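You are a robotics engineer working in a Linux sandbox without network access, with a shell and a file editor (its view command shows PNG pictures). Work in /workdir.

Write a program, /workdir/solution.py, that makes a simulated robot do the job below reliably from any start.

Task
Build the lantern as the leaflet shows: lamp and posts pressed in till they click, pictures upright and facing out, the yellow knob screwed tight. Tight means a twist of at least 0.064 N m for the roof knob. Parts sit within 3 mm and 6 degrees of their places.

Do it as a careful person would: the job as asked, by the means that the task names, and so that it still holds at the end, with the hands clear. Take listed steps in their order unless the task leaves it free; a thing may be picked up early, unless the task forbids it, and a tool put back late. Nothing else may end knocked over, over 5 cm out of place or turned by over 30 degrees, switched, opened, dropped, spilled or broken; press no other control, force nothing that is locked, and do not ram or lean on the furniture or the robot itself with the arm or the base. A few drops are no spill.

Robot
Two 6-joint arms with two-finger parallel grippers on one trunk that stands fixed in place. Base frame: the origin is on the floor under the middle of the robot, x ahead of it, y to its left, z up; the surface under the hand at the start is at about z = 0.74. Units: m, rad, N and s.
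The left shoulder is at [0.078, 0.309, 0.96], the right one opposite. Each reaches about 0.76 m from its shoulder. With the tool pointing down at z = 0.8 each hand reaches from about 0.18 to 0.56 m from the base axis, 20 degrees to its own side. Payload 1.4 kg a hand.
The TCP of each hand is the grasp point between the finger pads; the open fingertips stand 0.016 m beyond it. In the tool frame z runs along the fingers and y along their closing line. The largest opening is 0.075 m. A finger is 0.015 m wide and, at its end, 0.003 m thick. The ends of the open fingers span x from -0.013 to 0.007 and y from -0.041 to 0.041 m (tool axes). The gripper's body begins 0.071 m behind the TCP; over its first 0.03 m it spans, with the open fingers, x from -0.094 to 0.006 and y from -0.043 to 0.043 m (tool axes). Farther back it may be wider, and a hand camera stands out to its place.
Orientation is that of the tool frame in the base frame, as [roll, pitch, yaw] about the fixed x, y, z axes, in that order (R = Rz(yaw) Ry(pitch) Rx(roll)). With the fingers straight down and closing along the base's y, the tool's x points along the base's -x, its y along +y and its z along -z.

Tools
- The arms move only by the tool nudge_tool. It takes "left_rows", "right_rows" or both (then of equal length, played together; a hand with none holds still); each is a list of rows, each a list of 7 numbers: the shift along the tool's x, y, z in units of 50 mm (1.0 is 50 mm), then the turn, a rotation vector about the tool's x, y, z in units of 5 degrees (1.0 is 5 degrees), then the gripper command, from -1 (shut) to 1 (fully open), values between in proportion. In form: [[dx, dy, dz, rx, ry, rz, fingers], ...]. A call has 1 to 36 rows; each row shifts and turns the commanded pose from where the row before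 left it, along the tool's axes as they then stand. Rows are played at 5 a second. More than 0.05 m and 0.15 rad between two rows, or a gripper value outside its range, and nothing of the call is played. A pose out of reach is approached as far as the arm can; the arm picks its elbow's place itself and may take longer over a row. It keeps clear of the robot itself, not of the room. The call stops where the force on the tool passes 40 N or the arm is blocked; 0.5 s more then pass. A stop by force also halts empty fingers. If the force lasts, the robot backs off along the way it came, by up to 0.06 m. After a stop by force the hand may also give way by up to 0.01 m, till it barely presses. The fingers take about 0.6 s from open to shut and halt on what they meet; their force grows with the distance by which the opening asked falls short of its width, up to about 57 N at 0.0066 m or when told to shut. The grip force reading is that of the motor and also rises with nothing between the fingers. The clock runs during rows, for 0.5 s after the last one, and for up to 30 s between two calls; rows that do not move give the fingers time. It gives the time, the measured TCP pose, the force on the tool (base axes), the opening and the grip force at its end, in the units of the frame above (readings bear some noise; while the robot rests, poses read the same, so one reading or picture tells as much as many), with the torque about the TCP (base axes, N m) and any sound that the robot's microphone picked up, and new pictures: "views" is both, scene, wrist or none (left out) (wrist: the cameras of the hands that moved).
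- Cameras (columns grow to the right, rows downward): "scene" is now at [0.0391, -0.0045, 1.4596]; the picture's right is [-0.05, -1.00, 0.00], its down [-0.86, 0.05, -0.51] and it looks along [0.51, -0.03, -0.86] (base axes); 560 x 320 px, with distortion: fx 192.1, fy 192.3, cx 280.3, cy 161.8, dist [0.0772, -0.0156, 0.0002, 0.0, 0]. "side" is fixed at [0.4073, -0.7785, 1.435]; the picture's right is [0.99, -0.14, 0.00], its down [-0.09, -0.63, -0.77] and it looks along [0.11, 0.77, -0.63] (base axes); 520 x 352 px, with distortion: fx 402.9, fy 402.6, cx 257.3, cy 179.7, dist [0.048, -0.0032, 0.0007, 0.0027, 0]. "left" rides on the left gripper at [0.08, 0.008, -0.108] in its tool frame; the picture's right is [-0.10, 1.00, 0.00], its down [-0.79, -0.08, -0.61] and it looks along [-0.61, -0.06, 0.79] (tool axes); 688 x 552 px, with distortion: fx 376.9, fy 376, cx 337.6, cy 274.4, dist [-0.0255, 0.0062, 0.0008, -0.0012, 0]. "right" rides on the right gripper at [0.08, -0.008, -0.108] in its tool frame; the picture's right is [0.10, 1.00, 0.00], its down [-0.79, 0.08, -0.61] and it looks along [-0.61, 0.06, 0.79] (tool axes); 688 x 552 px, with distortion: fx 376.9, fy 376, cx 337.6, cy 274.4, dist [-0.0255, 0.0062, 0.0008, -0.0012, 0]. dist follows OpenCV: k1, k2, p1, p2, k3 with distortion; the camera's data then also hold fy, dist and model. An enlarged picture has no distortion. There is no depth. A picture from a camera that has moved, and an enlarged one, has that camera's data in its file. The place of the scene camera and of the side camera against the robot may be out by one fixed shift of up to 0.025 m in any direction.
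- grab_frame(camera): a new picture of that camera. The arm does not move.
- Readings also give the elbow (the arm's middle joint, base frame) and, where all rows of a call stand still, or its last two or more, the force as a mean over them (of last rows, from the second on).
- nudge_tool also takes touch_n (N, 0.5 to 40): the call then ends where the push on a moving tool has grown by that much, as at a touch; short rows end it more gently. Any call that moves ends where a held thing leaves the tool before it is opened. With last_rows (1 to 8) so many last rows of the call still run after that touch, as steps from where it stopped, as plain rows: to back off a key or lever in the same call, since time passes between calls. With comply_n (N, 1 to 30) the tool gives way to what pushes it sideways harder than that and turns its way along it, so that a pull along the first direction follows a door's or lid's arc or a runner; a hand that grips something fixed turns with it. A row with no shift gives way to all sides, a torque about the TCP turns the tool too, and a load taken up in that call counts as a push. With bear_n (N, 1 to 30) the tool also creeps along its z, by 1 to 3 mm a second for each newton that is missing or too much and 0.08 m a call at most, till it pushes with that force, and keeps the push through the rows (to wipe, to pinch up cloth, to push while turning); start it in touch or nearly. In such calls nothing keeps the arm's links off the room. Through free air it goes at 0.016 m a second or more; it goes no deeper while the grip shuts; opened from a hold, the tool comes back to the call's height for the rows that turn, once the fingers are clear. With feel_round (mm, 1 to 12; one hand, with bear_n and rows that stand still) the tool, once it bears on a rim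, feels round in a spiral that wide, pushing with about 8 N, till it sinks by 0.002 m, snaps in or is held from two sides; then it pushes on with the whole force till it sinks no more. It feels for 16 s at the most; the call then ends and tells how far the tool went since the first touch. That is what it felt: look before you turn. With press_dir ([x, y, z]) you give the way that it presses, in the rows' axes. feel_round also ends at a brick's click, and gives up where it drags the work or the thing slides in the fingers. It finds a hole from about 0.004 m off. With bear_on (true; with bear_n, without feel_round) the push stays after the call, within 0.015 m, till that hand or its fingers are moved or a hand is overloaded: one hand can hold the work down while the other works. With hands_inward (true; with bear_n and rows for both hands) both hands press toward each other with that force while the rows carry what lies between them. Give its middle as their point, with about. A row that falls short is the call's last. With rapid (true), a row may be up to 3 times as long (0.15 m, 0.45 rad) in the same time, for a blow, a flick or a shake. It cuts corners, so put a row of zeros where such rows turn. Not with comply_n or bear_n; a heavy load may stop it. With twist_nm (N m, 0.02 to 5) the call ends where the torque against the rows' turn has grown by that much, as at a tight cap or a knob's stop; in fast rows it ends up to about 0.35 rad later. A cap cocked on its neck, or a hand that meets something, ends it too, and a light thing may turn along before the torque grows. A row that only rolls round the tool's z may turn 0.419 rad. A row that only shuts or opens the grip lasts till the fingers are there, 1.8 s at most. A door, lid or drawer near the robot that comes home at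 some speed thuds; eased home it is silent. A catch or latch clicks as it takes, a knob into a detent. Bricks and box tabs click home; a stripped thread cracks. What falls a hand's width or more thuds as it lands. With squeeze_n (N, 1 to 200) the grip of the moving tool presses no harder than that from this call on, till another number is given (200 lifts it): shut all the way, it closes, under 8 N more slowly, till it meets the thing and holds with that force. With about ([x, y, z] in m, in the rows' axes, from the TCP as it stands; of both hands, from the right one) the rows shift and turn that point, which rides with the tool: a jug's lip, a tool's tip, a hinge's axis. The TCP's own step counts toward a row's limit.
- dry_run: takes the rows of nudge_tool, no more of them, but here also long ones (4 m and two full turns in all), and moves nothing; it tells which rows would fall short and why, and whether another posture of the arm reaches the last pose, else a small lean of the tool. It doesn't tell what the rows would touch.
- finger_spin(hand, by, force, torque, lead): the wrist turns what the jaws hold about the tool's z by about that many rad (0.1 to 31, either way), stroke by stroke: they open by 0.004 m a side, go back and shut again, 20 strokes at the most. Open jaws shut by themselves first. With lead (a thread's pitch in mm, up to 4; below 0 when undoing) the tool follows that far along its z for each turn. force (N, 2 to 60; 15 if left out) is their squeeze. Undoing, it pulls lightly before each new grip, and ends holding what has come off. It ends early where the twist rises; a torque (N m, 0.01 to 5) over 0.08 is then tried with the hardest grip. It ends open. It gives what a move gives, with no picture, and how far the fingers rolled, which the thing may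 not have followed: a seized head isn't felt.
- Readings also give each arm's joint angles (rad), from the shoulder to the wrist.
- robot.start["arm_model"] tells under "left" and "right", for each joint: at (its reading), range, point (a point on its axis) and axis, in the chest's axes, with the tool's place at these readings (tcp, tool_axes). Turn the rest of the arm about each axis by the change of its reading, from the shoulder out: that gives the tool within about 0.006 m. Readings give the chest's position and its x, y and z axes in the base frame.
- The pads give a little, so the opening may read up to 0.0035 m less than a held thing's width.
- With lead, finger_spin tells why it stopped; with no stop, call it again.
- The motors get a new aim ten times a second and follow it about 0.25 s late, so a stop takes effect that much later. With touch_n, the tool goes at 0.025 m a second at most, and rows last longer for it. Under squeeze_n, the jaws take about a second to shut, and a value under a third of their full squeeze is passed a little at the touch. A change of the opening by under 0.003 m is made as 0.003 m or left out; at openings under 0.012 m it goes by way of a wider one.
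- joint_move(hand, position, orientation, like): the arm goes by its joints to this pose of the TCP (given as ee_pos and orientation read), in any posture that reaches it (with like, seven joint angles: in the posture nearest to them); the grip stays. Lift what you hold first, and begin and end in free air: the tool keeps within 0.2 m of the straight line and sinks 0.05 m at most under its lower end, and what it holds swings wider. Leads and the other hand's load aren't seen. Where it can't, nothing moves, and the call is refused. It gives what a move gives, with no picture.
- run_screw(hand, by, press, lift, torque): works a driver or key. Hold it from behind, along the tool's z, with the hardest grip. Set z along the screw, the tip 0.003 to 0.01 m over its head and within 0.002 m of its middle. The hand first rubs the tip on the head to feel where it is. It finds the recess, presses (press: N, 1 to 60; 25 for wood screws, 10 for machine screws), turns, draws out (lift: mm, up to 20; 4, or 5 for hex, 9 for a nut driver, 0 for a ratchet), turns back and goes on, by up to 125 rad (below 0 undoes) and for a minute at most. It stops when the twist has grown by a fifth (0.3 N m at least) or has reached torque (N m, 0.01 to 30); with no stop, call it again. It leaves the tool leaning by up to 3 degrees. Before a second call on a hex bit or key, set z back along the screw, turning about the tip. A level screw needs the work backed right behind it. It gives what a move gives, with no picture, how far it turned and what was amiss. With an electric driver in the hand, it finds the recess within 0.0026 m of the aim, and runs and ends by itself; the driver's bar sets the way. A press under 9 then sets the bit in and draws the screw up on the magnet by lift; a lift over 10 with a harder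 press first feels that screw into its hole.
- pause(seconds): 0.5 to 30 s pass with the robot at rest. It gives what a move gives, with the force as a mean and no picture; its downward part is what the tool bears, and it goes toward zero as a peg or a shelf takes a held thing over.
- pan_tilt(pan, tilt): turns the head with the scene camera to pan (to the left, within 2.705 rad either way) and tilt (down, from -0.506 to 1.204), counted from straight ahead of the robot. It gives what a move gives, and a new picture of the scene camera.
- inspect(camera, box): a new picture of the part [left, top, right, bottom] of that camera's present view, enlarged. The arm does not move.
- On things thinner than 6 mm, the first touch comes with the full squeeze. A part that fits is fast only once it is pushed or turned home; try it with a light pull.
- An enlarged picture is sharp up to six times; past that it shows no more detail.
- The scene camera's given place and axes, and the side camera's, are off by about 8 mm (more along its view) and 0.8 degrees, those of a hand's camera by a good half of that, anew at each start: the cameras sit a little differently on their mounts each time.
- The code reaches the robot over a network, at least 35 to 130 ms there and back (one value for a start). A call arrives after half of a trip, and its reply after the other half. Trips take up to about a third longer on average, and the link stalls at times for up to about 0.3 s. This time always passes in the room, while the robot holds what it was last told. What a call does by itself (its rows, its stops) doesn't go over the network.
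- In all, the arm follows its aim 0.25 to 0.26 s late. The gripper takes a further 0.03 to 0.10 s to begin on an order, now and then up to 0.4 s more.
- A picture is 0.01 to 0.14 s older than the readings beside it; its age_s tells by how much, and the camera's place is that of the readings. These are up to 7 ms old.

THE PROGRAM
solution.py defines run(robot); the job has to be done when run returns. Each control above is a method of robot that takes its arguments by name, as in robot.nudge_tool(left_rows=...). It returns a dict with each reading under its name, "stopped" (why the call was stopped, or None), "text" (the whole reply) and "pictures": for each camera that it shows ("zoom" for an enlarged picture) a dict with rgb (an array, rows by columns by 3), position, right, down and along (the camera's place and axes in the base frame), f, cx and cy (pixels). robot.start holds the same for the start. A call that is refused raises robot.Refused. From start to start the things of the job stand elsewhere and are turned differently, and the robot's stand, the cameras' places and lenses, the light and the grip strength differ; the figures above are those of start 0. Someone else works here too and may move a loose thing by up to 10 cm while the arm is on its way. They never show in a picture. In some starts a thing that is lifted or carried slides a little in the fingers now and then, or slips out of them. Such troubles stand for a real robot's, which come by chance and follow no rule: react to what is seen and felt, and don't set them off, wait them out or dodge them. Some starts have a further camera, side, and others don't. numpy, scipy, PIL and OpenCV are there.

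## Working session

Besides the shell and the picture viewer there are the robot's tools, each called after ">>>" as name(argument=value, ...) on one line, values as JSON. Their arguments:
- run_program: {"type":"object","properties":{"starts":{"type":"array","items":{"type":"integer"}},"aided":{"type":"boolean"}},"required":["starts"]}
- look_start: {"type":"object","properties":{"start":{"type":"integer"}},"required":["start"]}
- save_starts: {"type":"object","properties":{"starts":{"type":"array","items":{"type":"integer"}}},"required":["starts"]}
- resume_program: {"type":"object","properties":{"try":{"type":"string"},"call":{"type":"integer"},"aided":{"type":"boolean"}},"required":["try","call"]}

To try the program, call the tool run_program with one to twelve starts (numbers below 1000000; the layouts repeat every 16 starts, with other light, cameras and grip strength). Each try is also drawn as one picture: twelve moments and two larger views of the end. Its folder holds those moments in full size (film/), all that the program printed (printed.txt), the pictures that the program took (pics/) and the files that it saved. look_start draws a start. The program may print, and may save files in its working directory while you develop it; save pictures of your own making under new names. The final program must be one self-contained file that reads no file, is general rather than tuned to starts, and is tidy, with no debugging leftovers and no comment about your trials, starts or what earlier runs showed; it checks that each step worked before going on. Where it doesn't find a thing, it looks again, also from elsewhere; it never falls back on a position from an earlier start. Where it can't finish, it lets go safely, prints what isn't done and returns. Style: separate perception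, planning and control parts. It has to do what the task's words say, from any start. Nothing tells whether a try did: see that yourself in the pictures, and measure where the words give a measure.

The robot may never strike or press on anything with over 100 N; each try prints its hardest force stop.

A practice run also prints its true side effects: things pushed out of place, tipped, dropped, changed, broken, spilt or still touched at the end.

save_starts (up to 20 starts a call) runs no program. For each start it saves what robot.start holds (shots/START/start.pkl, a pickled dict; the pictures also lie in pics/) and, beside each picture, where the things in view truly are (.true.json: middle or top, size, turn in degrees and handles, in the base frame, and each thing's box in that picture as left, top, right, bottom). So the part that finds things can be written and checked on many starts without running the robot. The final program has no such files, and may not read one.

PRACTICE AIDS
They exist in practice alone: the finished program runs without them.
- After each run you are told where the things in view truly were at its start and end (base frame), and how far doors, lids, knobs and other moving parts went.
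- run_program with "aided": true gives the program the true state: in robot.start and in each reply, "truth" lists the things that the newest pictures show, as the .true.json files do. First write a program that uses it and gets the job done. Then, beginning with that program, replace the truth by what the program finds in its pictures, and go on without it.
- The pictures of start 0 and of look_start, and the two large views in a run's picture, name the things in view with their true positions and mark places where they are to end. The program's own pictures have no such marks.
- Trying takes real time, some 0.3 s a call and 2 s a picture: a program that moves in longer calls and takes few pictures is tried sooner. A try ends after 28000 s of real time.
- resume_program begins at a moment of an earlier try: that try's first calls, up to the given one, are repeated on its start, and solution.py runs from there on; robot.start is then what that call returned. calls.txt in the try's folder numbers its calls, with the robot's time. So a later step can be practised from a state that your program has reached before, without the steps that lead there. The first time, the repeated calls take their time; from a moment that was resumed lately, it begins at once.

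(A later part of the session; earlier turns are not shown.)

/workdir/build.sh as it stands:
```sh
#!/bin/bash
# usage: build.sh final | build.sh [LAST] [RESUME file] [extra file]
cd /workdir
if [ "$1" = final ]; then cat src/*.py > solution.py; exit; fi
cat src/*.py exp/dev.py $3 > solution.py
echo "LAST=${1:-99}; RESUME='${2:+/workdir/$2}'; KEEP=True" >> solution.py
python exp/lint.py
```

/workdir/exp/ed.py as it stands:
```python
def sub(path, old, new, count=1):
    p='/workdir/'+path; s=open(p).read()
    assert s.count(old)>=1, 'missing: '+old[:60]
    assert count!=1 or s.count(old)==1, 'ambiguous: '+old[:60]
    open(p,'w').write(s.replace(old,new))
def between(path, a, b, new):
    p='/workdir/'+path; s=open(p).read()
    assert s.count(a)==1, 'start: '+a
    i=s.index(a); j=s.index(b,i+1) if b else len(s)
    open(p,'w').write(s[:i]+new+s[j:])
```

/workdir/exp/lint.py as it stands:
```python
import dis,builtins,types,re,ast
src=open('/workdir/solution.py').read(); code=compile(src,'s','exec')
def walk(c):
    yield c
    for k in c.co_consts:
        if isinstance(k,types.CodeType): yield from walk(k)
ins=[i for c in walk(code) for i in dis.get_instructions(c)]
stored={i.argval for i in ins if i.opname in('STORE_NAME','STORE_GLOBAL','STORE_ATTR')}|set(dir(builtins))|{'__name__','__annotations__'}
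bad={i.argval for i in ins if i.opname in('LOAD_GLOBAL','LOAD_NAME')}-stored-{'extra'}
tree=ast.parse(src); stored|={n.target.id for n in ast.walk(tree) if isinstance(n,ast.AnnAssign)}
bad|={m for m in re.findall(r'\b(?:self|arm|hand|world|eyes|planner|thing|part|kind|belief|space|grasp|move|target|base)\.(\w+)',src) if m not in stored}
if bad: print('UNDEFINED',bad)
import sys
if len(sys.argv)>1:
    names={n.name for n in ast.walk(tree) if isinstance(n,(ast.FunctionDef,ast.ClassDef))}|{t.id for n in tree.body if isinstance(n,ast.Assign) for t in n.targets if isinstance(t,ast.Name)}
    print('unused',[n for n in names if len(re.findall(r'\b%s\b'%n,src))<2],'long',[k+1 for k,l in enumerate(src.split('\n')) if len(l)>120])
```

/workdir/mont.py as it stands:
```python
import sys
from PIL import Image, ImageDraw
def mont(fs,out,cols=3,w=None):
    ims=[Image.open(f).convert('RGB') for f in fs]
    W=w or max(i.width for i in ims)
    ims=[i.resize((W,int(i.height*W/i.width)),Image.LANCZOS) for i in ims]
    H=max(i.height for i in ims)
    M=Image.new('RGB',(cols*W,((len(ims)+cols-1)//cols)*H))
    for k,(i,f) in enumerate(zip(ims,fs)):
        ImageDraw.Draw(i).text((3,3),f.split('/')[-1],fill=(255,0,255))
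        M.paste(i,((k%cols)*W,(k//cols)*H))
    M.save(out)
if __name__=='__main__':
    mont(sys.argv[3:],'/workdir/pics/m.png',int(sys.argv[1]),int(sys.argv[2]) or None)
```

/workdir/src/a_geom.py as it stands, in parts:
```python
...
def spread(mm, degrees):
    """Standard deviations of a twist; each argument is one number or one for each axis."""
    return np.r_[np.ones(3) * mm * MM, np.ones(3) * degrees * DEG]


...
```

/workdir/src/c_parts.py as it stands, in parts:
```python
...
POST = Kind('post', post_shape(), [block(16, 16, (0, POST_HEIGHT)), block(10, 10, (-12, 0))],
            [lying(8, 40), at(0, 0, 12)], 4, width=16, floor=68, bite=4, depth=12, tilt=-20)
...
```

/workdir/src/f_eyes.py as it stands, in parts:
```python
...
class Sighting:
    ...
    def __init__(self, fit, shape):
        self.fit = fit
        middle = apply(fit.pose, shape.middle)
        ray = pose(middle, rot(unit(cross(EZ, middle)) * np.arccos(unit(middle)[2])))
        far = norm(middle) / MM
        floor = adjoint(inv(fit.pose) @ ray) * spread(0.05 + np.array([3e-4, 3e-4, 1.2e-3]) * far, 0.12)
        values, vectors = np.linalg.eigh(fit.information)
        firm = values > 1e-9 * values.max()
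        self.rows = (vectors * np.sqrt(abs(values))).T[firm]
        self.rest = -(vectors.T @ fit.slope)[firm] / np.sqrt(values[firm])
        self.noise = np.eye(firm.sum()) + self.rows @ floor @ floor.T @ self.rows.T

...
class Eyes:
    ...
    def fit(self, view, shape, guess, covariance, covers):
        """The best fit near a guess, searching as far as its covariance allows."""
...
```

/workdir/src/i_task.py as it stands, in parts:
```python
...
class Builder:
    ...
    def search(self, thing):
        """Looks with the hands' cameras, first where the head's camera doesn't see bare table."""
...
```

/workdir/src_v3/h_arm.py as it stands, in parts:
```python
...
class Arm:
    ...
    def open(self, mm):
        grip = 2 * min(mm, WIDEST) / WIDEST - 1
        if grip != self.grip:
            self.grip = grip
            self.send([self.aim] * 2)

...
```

```bash
cd /workdir && cat > /tmp/h.py <<'E'
import glob,re,sys,numpy as np
np.set_printoptions(precision=1,suppress=True,linewidth=200)
for kind in ('post','panel','roof'):
  print(kind)
  for f in sorted(glob.glob('/workdir/runs/%s*/log.txt'%sys.argv[1])):
    cur=None; out=[]
    for l in open(f):
        m=re.search(r'PLAN (\S+)',l)
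        if m: cur=m[1]
        m=re.search(r'hold w \S+ \[(.*?)\]',l)
        if m and cur==kind: out.append([float(x) for x in m[1].split()]); cur=None
    out=np.array(out)
    print(' ',f.split('/')[3],'rx',out[:,3],'ry',out[:,4],'rz',out[:,5])
E
python /tmp/h.py 044; sed -n 62,147p src/c_parts.py
```

```text
post
  044_start112 rx [0.4 0.2 0.5 0.2] ry [-0.7  0.1  0.2  0.3] rz [0.2 0.1 0.  0. ]
  044_start113 rx [0.  0.5 0.3 0.4] ry [ 0.1 -0.   0.  -0. ] rz [0.1 0.2 0.  0.3]
  044_start114 rx [0.9 0.8 0.8 0.8] ry [0.7 1.  0.6 0.8] rz [3.  2.7 3.1 3.1]
  044_start115 rx [0.4 0.3 0.1 0.5] ry [0.  0.2 0.1 0.1] rz [ 0.2  0.2  0.1 -0.1]
  044_start116 rx [0.6 0.6 0.8 0.5] ry [0.1 0.9 0.3 0.7] rz [2.6 3.  2.5 3.1]
  044_start117 rx [0.2 0.5 0.4 0.3] ry [-0.1 -0.1 -0.1  0. ] rz [-0.   0.3  0.5  0.4]
  044_start119 rx [ 0.3  0.2 -0.3  0.4] ry [ 0.3 -0.1 -0.1 -0.1] rz [0.8 0.5 0.  0.3]
  044_start122 rx [-0.2  0.2  0.  -0.3] ry [-0.1 -0.1 -0.1 -0.1] rz [-0.1  0.1 -0.2  0.2]
  044_start124 rx [-0.4 -0.4 -0.2 -0.5] ry [-0.   0.1 -0.  -0.2] rz [-0.2 -0.2  0.5 -0. ]
  044_start125 rx [0.2 0.1 0.4 0.3] ry [-0.  -0.1 -0.2 -0.2] rz [-0.1  0.4  0.1  0.2]
  044_start126 rx [0.4 0.8 0.3 0.9] ry [0.7 0.6 0.3 0.6] rz [1.2 2.6 0.7 2.4]
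  044_start127 rx [-0.3  0.4 -0.2 -0.2] ry [ 0.1  0.   0.  -0.1] rz [0.3 0.2 0.2 0.3]
panel
  044_start112 rx [-0.1  0.2 -0.1  0.1] ry [-0.1  0.1  0.   0.3] rz [-0.2  0.2 -0.3  0.1]
  044_start113 rx [0.1 0.1 0.  0. ] ry [-0.1 -0.3 -0.1  0.1] rz [ 0.   0.  -0.  -0.1]
  044_start114 rx [0.1 0.2 0.1 0.2] ry [ 0.   0.2 -0.   0.3] rz [0.2 0.1 0.1 0.1]
  044_start115 rx [-0.1  0.1  0.   0.1] ry [ 0.  -0.   0.   0.1] rz [-0. -0. -0. -0.]
  044_start116 rx [-0.1  0.1 -0.2  0.1] ry [-0.2 -0.1 -0.2  0.1] rz [-0.3  0.  -0.4  0.1]
  044_start117 rx [0.1 0.1 0.1 0.1] ry [ 0.2 -0.  -0.1  0.1] rz [0.2 0.3 0.3 0.3]
  044_start119 rx [ 0.1  0.   0.1 -0. ] ry [-0.1  0.1 -0.  -0. ] rz [-0.  -0.2  0.  -0.2]
  044_start122 rx [-0.1 -0.  -0.2  0.1] ry [-0.1 -0.  -0.2  0.2] rz [-0.2 -0.1 -0.2  0.1]
  044_start124 rx [ 0.1 -0.  -0.   0.1] ry [0.  0.  0.  0.4] rz [ 0.  -0.   0.   0.1]
  044_start125 rx [0.1 0.  0.2 0.1] ry [ 0.1 -0.3  0.4 -0.1] rz [ 0.1  0.   0.1 -0. ]
  044_start126 rx [-0.   0.1 -0.  -0.1] ry [ 0.7  0.4 -0.3 -0.4] rz [-0.1 -0.1 -0.  -0. ]
  044_start127 rx [ 0.1  0.1 -0.  -0.1] ry [-0.1 -0.   0.1  0.2] rz [ 0.1  0.   0.  -0.2]
roof
  044_start112 rx [0.1] ry [-0.1] rz [-0.1]
  044_start113 rx [ 0.  -0.2] ry [-0.1  0.1] rz [-0.1  0. ]
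  044_start114 rx [-0.1] ry [-0.1] rz [-0.2]
  044_start115 rx [-0.2  0.1] ry [-0.1  0. ] rz [ 0.  -0.1]
  044_start116 rx [-0.] ry [-0.2] rz [0.1]
  044_start117 rx [-0.2] ry [-0.2] rz [-0.1]
  044_start119 rx [ 0.1 -0.1] ry [-0.1 -0.1] rz [-0.2 -0.2]
  044_start122 rx [0.3] ry [-0.1] rz [-0.3]
  044_start124 rx [-0.3 -0.1] ry [0. 0.] rz [0.1 0.1]
  044_start125 rx [0.1] ry [-0.] rz [-0.2]
  044_start126 rx [-0.2] ry [-0.] rz [-0.2]
  044_start127 rx [-0.1 -0. ] ry [-0.   0.1] rz [-0.  -0.1]
    walls = [moved(wall, mirror=(a, a, 1)) for a in (-1, 1)
             for wall in (block((52, 55.8), 111.6, (0, SKIRT)), block(111.6, (52, 55.8), (0, SKIRT)))]
    teal = [block(131.5, 131.5, (SKIRT, 10.55)), block(26, 26, (38, BOSS))] + walls
    return Shape([Solid(corners, 'teal') for corners in teal] + [Solid(corners) for corners in ROOF_SLOPES]
                 + [Solid(lathe([(4, BOSS), (4, 63.5), (3, 65.3)], 24), 'grey')], spacing=3 * MM)


def rack_shape(plate, bar, height, holes=()):
    return Shape([Solid(block(*plate, (0, 3)), 'grey'), Solid(block(*bar, (3, height)), 'grey')], holes, 4 * MM)


ROOF_SLOPES = [block(a, a, (9, low)) + block(b, b, (9, high))
               for a, low, b, high in ((129, 10.4, 90, 15), (90, 15, 58, 24), (58, 24, 26, 38))]
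SHEET = block((0, 3), 420, (0, 1)) + block((143, 146), 420, (264, 265))

BASE = Kind('base', Shape([Solid(block(111.6, 111.6, (-14, 0)), 'brown'),
                           Solid(rounded(block(121.8, 121.8, (-24.2, -13.8)), 2.2), 'brown')],
                          [(0, 0, 0, 12.7)] + [(a * CORNER, b * CORNER, 0, 10.7) for a in (-1, 1) for b in (-1, 1)],
                          4 * MM),
            [block(112, 112, (-26, 0)) + block(122, 122, (-26, -14))], [at(0, 0, 26)], 4, weight=4.5)
LAMP = Kind('lamp', Shape([Solid(lathe([(18.2, 0), (19, 0.8), (19, 17.2), (18.2, 18)]), 'pale'),
                           Solid(block(12, 12, (-7.8, 0)) + block(9.6, 9.6, (-9, 0)), 'black'),
                           Solid(lathe([(7.5, 18), (8, 26), (5.5, 35), (1, 43)], 12))]),
            [lathe([(19, 0), (19, 18)], 12), block(12, 12, (-9, 42))],
            [lying(18.2, 9), at(0, 0, 9), lying(17.8, 9, -56), lying(20.3, 9, 35)], 4,
            width=38, floor=3.5, bite=8, depth=9, ends=(0, 18, -10.5))
POST = Kind('post', post_shape(), [block(16, 16, (0, POST_HEIGHT)), block(10, 10, (-12, 0))],
            [lying(8, 40), at(0, 0, 12)], 4, width=16, floor=68, bite=4, depth=12, tilt=-20)
PANEL = Kind('panel', Shape([Solid(block(75, 3, (3, 90)) + block(69, 3, (0, 3)), 'pale')]), [block(75, 3, (0, 90))],
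             [at(0, 45, 1.5) @ turn(EX * 90 * DEG), np.eye(4)], 2, width=3, floor=60, depth=POST_HEIGHT, tilt=-10)
ROOF = Kind('roof', roof_shape(), ROOF_SLOPES + [block(132, 132, (SKIRT, 11)), block(112, 112, (0, SKIRT)),
                                                 block(26, 26, (38, BOSS)), block(8, 8, (BOSS, 65))], [np.eye(4)], 4,
            width=26, floor=41, depth=SKIRT, tilt=-20, weight=1.5)
KNOB = Kind('knob', Shape([Solid(lathe([(13, 0), (13, 13.9), (5.5, 18.6)]), 'yellow'),
                           Solid(lathe([(5, 18.6), (8.4, 22.6), (8.4, 26.6), (1, 35.5)]), 'yellow')],
                          roughness=0.4 * MM, crease=33 * DEG),
            [lathe([(13, 0), (13, 13), (8, 26), (1, 34)], 12)], [lying(12.3, 12), lying(12.4, 12, 19), np.eye(4)], 12,
            width=25.4, floor=3, bite=7.5, depth=11, started=1.7, ends=(0, 34, 6))
POST_RACK = Kind('post rack', rack_shape((42, 208), (28, 184), 18), [block(42, 208, (0, 18))], [np.eye(4)], 2,
                 [at(0, y, 18) for y in (-75, -25, 25, 75)])
PANEL_RACK = Kind('panel rack', rack_shape((90, 228), (76, 204), 17), [block(90, 228, (0, 18))], [np.eye(4)], 2,
                  [at(x, y, 4) @ QUARTERS[1] for x in (-30, 30) for y in (-55, 55)])
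STAND = Kind('stand', rack_shape((44, 60), (28, 28), 13, [(0, 0, 13, 14)]),
             [block(44, 60, (0, 6)), block(28, 28, (0, 14))], [np.eye(4)], 2)
LEAFLET = Kind('leaflet', Shape([Solid(SHEET, 'pale')], spacing=10 * MM), [SHEET + block((0, 195), 420, (0, 1))],
               [at(-73, 0, 0)])


def laden(kind, riders, yaw):
    """A thing with others (kind and pose) riding on it, turned by about yaw, as one thing to look for."""
    parts = [Solid(apply(T, rider.bulk.solids[0].corners) / MM, rider.paints[0]) for rider, T in riders]
    shape = Shape(parts + kind.shape.solids, spacing=4 * MM)
    whole = Kind(kind.name, shape, [shape.corners / MM], [turn(EZ * (yaw - np.pi / kind.sides)) @ kind.rests[0]],
                 kind.sides)
    whole.paints = {solid.paint for solid in shape.solids} - {'grey', None}
    return whole


# Sections of a finger: z, x of its sloping edge, y of its inner and outer face.
FINGER_SECTIONS = [(14.1, -4.3, -0.1, 2.8), (2.1, -17.5, 0.3, 4.8), (-12.9, -29.7, 0.9, 7.5),
                   (-23.9, -38.5, 1.4, 12.1), (-33.9, -46.7, 1.7, 16.2), (-41.9, -57.7, 2.1, 19.6),
                   (-50, -94, 2, 24), (-64, -94, 2, 26)]
FINGER_END = np.array([(6.5, 0, 15), (-4.5, 0, 15)]) * MM
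PAD = np.array([-2, 0, 4]) * MM
PALM = Shape([Solid(block((-94, 10), 100, (-85, -57))), Solid(moved(lathe([(34, -200), (34, -85)], 10), (-44, 0, 0)))])
CAMERA_MOUNT = Shape([Solid(moved(block(28, 44, 28), (86, 0, -116))), Solid(block((-14, 80), 30, (-142, -124)))])
LINKS = [Shape([Solid(lathe([(radius, -radius), (radius, length + radius)], 10))])
         for radius, length in ((50, 264), (45, 252), (40, 84))]


@lru_cache(None)
def fingers(opening):
    """Both fingers at an opening given in mm."""
    solids = []
    for side in (-1, 1):
        rings = [[(x, side * (opening / 2 + y), z) for x in (back, 6.6) for y in (inner, outer)]
                 for z, back, inner, outer in FINGER_SECTIONS]
        solids += [Solid(a + b, 'dark' if b[0][2] > -45 else None) for a, b in zip(rings, rings[1:])]
    for solid in solids:
        solid.edges = [e for e in solid.edges if e[0][2] != e[1][2] or e[0][2] > 14 * MM]
    return Shape(solids, spacing=1.5 * MM)


@lru_cache(None)
def hand_skin(opening):
    return np.vstack([fingers(opening).skin(9 * MM), PALM.skin(16 * MM), CAMERA_MOUNT.skin(14 * MM)])
```

```bash
cd /workdir && python mont.py 2 640 runs/044_start116/v079_left_post.jpg runs/044_start116/v080_left_post.jpg runs/044_start116/v083_left_post.jpg $(ls runs/044_start119/v*_left_post.jpg | sed -n 3p) && cat src/d_vision.py
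```

```text
# ---------------------------------------------------------------- perception: pictures

def ramp(v, zero, one):
    return np.clip((v - zero) / (one - zero), 0, 1)


def likeness(rgb, paint):
    """How much each colour looks like the paint, from 0 to 1."""
    r, g, b = (rgb[..., k] + 1.5 for k in range(3))
    if paint == 'red':
        plain = ramp(g / r - 0.6 * np.clip((b - g) / r + 0.1, 0, 0.4), 0.48, 0.36)
        shiny = ramp(g / r, 0.78, 0.68) * ramp((g - b) / np.maximum(r - b, 1), 0.28, 0.15)
        return np.maximum(plain, 0.3 * shiny) * ramp(r, 10, 22) * ramp(b / r, 1.1, 0.9)
    if paint in ('brown', 'hole'):
        plain = ramp(g / r, 0.74, 0.66) * ramp(b / g, 0.35, 0.5)
        shiny = ramp(g / r, 0.94, 0.88) * ramp(b / g, 0.62, 0.7) * ramp(r, 205, 175)
        return np.maximum(plain, 0.3 * shiny) * ramp(g / r, 0.38, 0.48) * ramp(b / g, 1.05, 0.92)
    if paint == 'yellow':
        return ramp(b / g, 0.52, 0.38) * ramp(g / r, 0.55, 0.66) * ramp(g / r, 1.1, 0.98)
    if paint == 'teal':
        return ramp(r / g, 0.8, 0.55) * ramp(b / g, 0.55, 0.7) * ramp(b / g, 1.3, 1.15)
    if paint == 'wood':
        return ramp(b / r, 0.68, 0.62) * ramp(b / r, 0.3, 0.38) * ramp(g / r, 0.6, 0.68) * ramp(r, 60, 90)
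    if paint == 'pale':
        return ramp(b / r, 0.64, 0.76) * ramp(r, 70, 100)
    if paint == 'grey':
        return ramp(b / r, 0.72, 0.88) * ramp(b / r, 1.45, 1.3) * ramp(r, 30, 50)
    if paint == 'dark':
        return ramp(r, 115, 85) * ramp(b / r, 0.48, 0.6) * ramp(g / r, 0.66, 0.74) * ramp(g / r, 1.7, 1.4)
    return ramp(np.maximum(r, g), 150, 50)


class View:
    """A picture without distortion, and its camera's pose as read."""

    def __init__(self, camera, picture):
        self.camera = camera
        rgb = np.asarray(picture['rgb'], np.uint8)
        self.f, self.centre = picture['f'], np.array([picture['cx'], picture['cy']]) - 0.5
        self.size = np.array(rgb.shape[1::-1])
        if 'dist' in picture:
            lens, ideal = ([[self.f, 0, self.centre[0]], [0, fy, self.centre[1]], [0, 0, 1]]
                           for fy in (picture['fy'], self.f))
            maps = cv2.initUndistortRectifyMap(np.array(lens), np.array(picture['dist'], float), None,
                                               np.array(ideal), rgb.shape[1::-1], cv2.CV_32FC1)
            rgb = cv2.remap(rgb, *maps, cv2.INTER_CUBIC, borderMode=cv2.BORDER_REPLICATE)
        self.rgb = rgb
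        axes = np.array([picture['right'], picture['down'], picture['along']]).T
        self.pose = pose(picture['position'], Rotation.from_matrix(axes).as_matrix())
        self.blurs = {}

    def blurred(self, sigma):
        key = round(np.log2(sigma) * 2) / 2
        if key not in self.blurs:
            self.blurs[key] = cv2.GaussianBlur(self.rgb.astype(np.float32), (0, 0), 2 ** key)
        return self.blurs[key]

    def project(self, points):
        points = np.asarray(points)
        return self.f * points[..., :2] / np.maximum(points[..., 2:], 1e-3) + self.centre

    def rays(self, pixels):
        flat = (np.asarray(pixels, float) - self.centre) / self.f
        return np.concatenate([flat, np.ones_like(flat[..., :1])], -1)

    def holds(self, pixels, margin=3):
        return ((pixels > margin) & (pixels < self.size - 1 - margin)).all(-1)

    def colours(self, pixels, sigma=0.7):
        at = np.asarray(pixels, np.float32).reshape(len(pixels), -1, 2)
        values = cv2.remap(self.blurred(sigma), at[..., 0], at[..., 1], cv2.INTER_LINEAR,
                           borderMode=cv2.BORDER_REPLICATE)
        return values.reshape(np.shape(pixels)[:-1] + (3,))


# ---------------------------------------------------------------- perception: fitting shapes to edges

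class EdgeMatch:
    """A shape's visible edge samples, each paired with an edge in the picture."""

    def __init__(self, view, shape, T, reach, covers=(), fine=False):
        index, outline = shape.visible_edges(T)
        points = apply(T, shape.points[index])
        keep = view.holds(view.project(points)) & (points[:, 2] > 0.02) & (outline | fine)
        for other, place, grow in covers:
            keep[keep] = ~other.hides(place, points[keep], grow)
        index, outline, points = index[keep], outline[keep], points[keep]
        self.view, self.local, self.outline = view, shape.points[index], outline
        self.paints = shape.paints[index]
        self.weight = np.zeros(len(index))
        self.normal = self.found = np.zeros((len(index), 2))
        if len(index):
            pixels = view.project(points)
            along = unit(view.project(points + 1e-4 * shape.tangents[index] @ T[:3, :3].T) - pixels)
            outward = (shape.first + shape.second)[index]
            outward = np.where((self.paints == 'hole')[:, None], shape.second[index], outward)
            outward = view.project(points + 1e-4 * outward @ T[:3, :3].T) - pixels
            normal = along[:, ::-1] * (1, -1)
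            self.normal = normal * np.where((normal * outward).sum(1) < 0, -1, 1)[:, None]
            self.found = pixels + self.normal * (self.search(pixels, along, reach, fine)[:, None] if reach else 0)

    def search(self, pixels, along, reach, fine):
        """Offset of the likeliest colour step along each normal; sets the weights."""
        step = max(1.0, reach / 12)
        half = int(np.ceil(reach / step)) + 3
        offsets = np.arange(-half, half + 1) * step
        line = pixels[:, None] + offsets[None, :, None] * self.normal[:, None]
        colour = sum(self.view.colours(line + s * step * along[:, None], 0.7 * step) for s in (-1.5, 0, 1.5)) / 3
        slope = np.linalg.norm(colour[:, 2:] - colour[:, :-2], axis=2)
        before, here, after = slope[:, 1:-3], slope[:, 2:-2], slope[:, 3:-1]
        inner, outer = colour[:, 1:-5], colour[:, 5:-1]
        score = np.zeros_like(here)
        for paint in set(self.paints):
            rows = self.paints == paint
            a, b = likeness(inner[rows], paint), likeness(outer[rows], paint)
            if paint == 'hole':
                score[rows] = (0.3 + 0.7 * a) * ramp(outer[rows][..., 0] / (inner[rows][..., 0] + 1), 0.85, 0.6)
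            elif paint == 'black':
                darker = ramp(inner[rows][..., 0] / (outer[rows][..., 0] + 1), 0.92, 0.75)
                score[rows] = ramp(a, 0, 0.3) * darker * self.outline[rows, None]
            else:
                alike = 0.3 if fine or paint == 'pale' else 0.0
                score[rows] = np.where(self.outline[rows, None], a * (1 - (1 - alike) * b), 0.6 * np.sqrt(a * b))
        score *= ramp(here, 2.5, 12) * here / (here + 8) * ((here >= before) & (here > after))
        best = (score * np.exp(-0.7 * (offsets[3:-3] / reach) ** 2)).argmax(1)
        pick = np.arange(len(best)), best
        self.weight = np.where(score[pick] > 0.06, score[pick], 0) * np.where(self.paints == 'hole', 3, 1)
        bend = np.minimum(before[pick] - 2 * here[pick] + after[pick], -1e-6)
        return offsets[3:-3][best] + step * np.clip(0.5 * (before[pick] - after[pick]) / bend, -0.5, 0.5)

    def errors(self, T):
        """Distances in pixels from the found edges, and their slopes for a twist of the shape."""
        points = apply(T, self.local)
        error = ((self.view.project(points) - self.found) * self.normal).sum(1)
        depth = points[:, 2:]
        g = np.c_[self.normal, -(self.normal * points[:, :2] / depth).sum(1)] * self.view.f / depth @ T[:3, :3]
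        return error, np.c_[g, np.cross(self.local, g)]


class Fit:
    """Pose of a shape in a camera's frame, refined from a guess with the given covariance."""

    def __init__(self, view, shape, guess, covariance, reach, covers=(), start=None):
        prior = np.linalg.inv(covariance)
        T = guess if start is None else start
        grain = max(1.0, shape.roughness * view.f / apply(T, shape.middle)[2])
        reaches = [max(reach / grain, 3.0)]
        while reaches[-1] > 3.0:
            reaches.append(max(3.0, reaches[-1] * 0.6))
        for radius in np.array(reaches + [2.0]) * grain:
            match = EdgeMatch(view, shape, T, radius, covers, fine=radius < 5 * grain)
            for scale in np.array([1.0, 0.7, 0.45, 0.3]) * radius:
                error, J = match.errors(T)
                weight = match.weight / (1 + (error / scale) ** 2) ** 2 / max(grain, radius / 3) ** 2
                pull = J.T @ (weight * error) + prior @ twist(inv(guess) @ T)
                T = T @ untwist(-np.linalg.solve((J.T * weight) @ J + prior, pull))
        error, J = match.errors(T)
        # Blur and rounded edges shift a whole outline in or out, so that much is left open.
        swell = weight * match.outline
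        slack = 1 / (swell.sum() + 1 / (0.3 + 0.06 * MM * view.f / T[2, 3]) ** 2)
        self.information = (J.T * weight) @ J - np.outer(J.T @ swell, J.T @ swell) * slack
        self.slope = J.T @ (weight * error) - J.T @ swell * (swell @ error) * slack
        self.pose, self.match = T, match
        self.agree = (match.weight > 0) & (abs(error) < 1.2 * grain)
        self.count = int(self.agree.sum())
        self.score = self.count - 0.3 * np.sum(match.outline & ~self.agree)
        rim = match.outline & ~shape.hides(T, 2 * apply(T, match.local), -0.1 * MM)
        self.share = self.agree[rim].sum() / max(1, rim.sum())
        self.merit = self.share * (match.outline.sum() / max(1, shape.visible_edges(T)[1].sum())) ** 0.4


def in_line(shape, T, other, place, slack):
    """Whether two shapes can overlap as the camera sees them."""
    a, b = apply(T, shape.middle), apply(place, other.middle)
    if norm(b) < 1.2 * other.radius:
        return True
    return norm(unit(a) - unit(b)) < 1.2 * ((shape.radius + slack) / norm(a) + other.radius / norm(b))


def slide(view, shape, guesses, reach, covers=()):
    """The best of the guesses after sliding each across the picture by up to reach pixels."""
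    size = shape.radius / guesses[0][2, 3] * view.f
    step = float(np.clip(min(reach / 14, size / 12), 1, 8))
    colour = cv2.resize(view.rgb.astype(np.float32), None, fx=1 / step, fy=1 / step, interpolation=cv2.INTER_AREA)
    n = int(np.ceil(reach / step))
    maps = {}
    for paint in set(shape.paints):
        value = likeness(colour, paint)
        if paint == 'hole':
            value = 2.5 * np.clip(colour[..., 0], 20, 70) / 50
        maps[paint] = np.pad(cv2.GaussianBlur(value.astype(np.float32), (0, 0), 0.8), n + 3, 'edge')
    dy, dx = np.mgrid[-n:n + 1, -n:n + 1]
    best = (-1.0, guesses[0])
    whole = shape.visible_edges(guesses[0])[1].sum()
    for T in guesses:
        match = EdgeMatch(view, shape, T, 0, covers)
        pixels = (match.found + 0.5) / step - 0.5
        score = np.zeros(dx.shape, np.float32)
        for sign in (1, -1):
            for (x, y), paint in zip((pixels - sign * 1.5 * match.normal + 3).round().astype(int), match.paints):
                score += sign * maps[paint][y:y + 2 * n + 1, x:x + 2 * n + 1]
        score *= np.exp(-0.25 * (dx * dx + dy * dy) / n ** 2) / (len(pixels) + 0.5 * whole)
        k = np.unravel_index(score.argmax(), score.shape)
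        if score[k] > best[0]:
            depth = apply(T, shape.middle)[2]
            best = (float(score[k]), pose(np.array([dx[k], dy[k], 0]) * step * depth / view.f) @ T)
    return best
```

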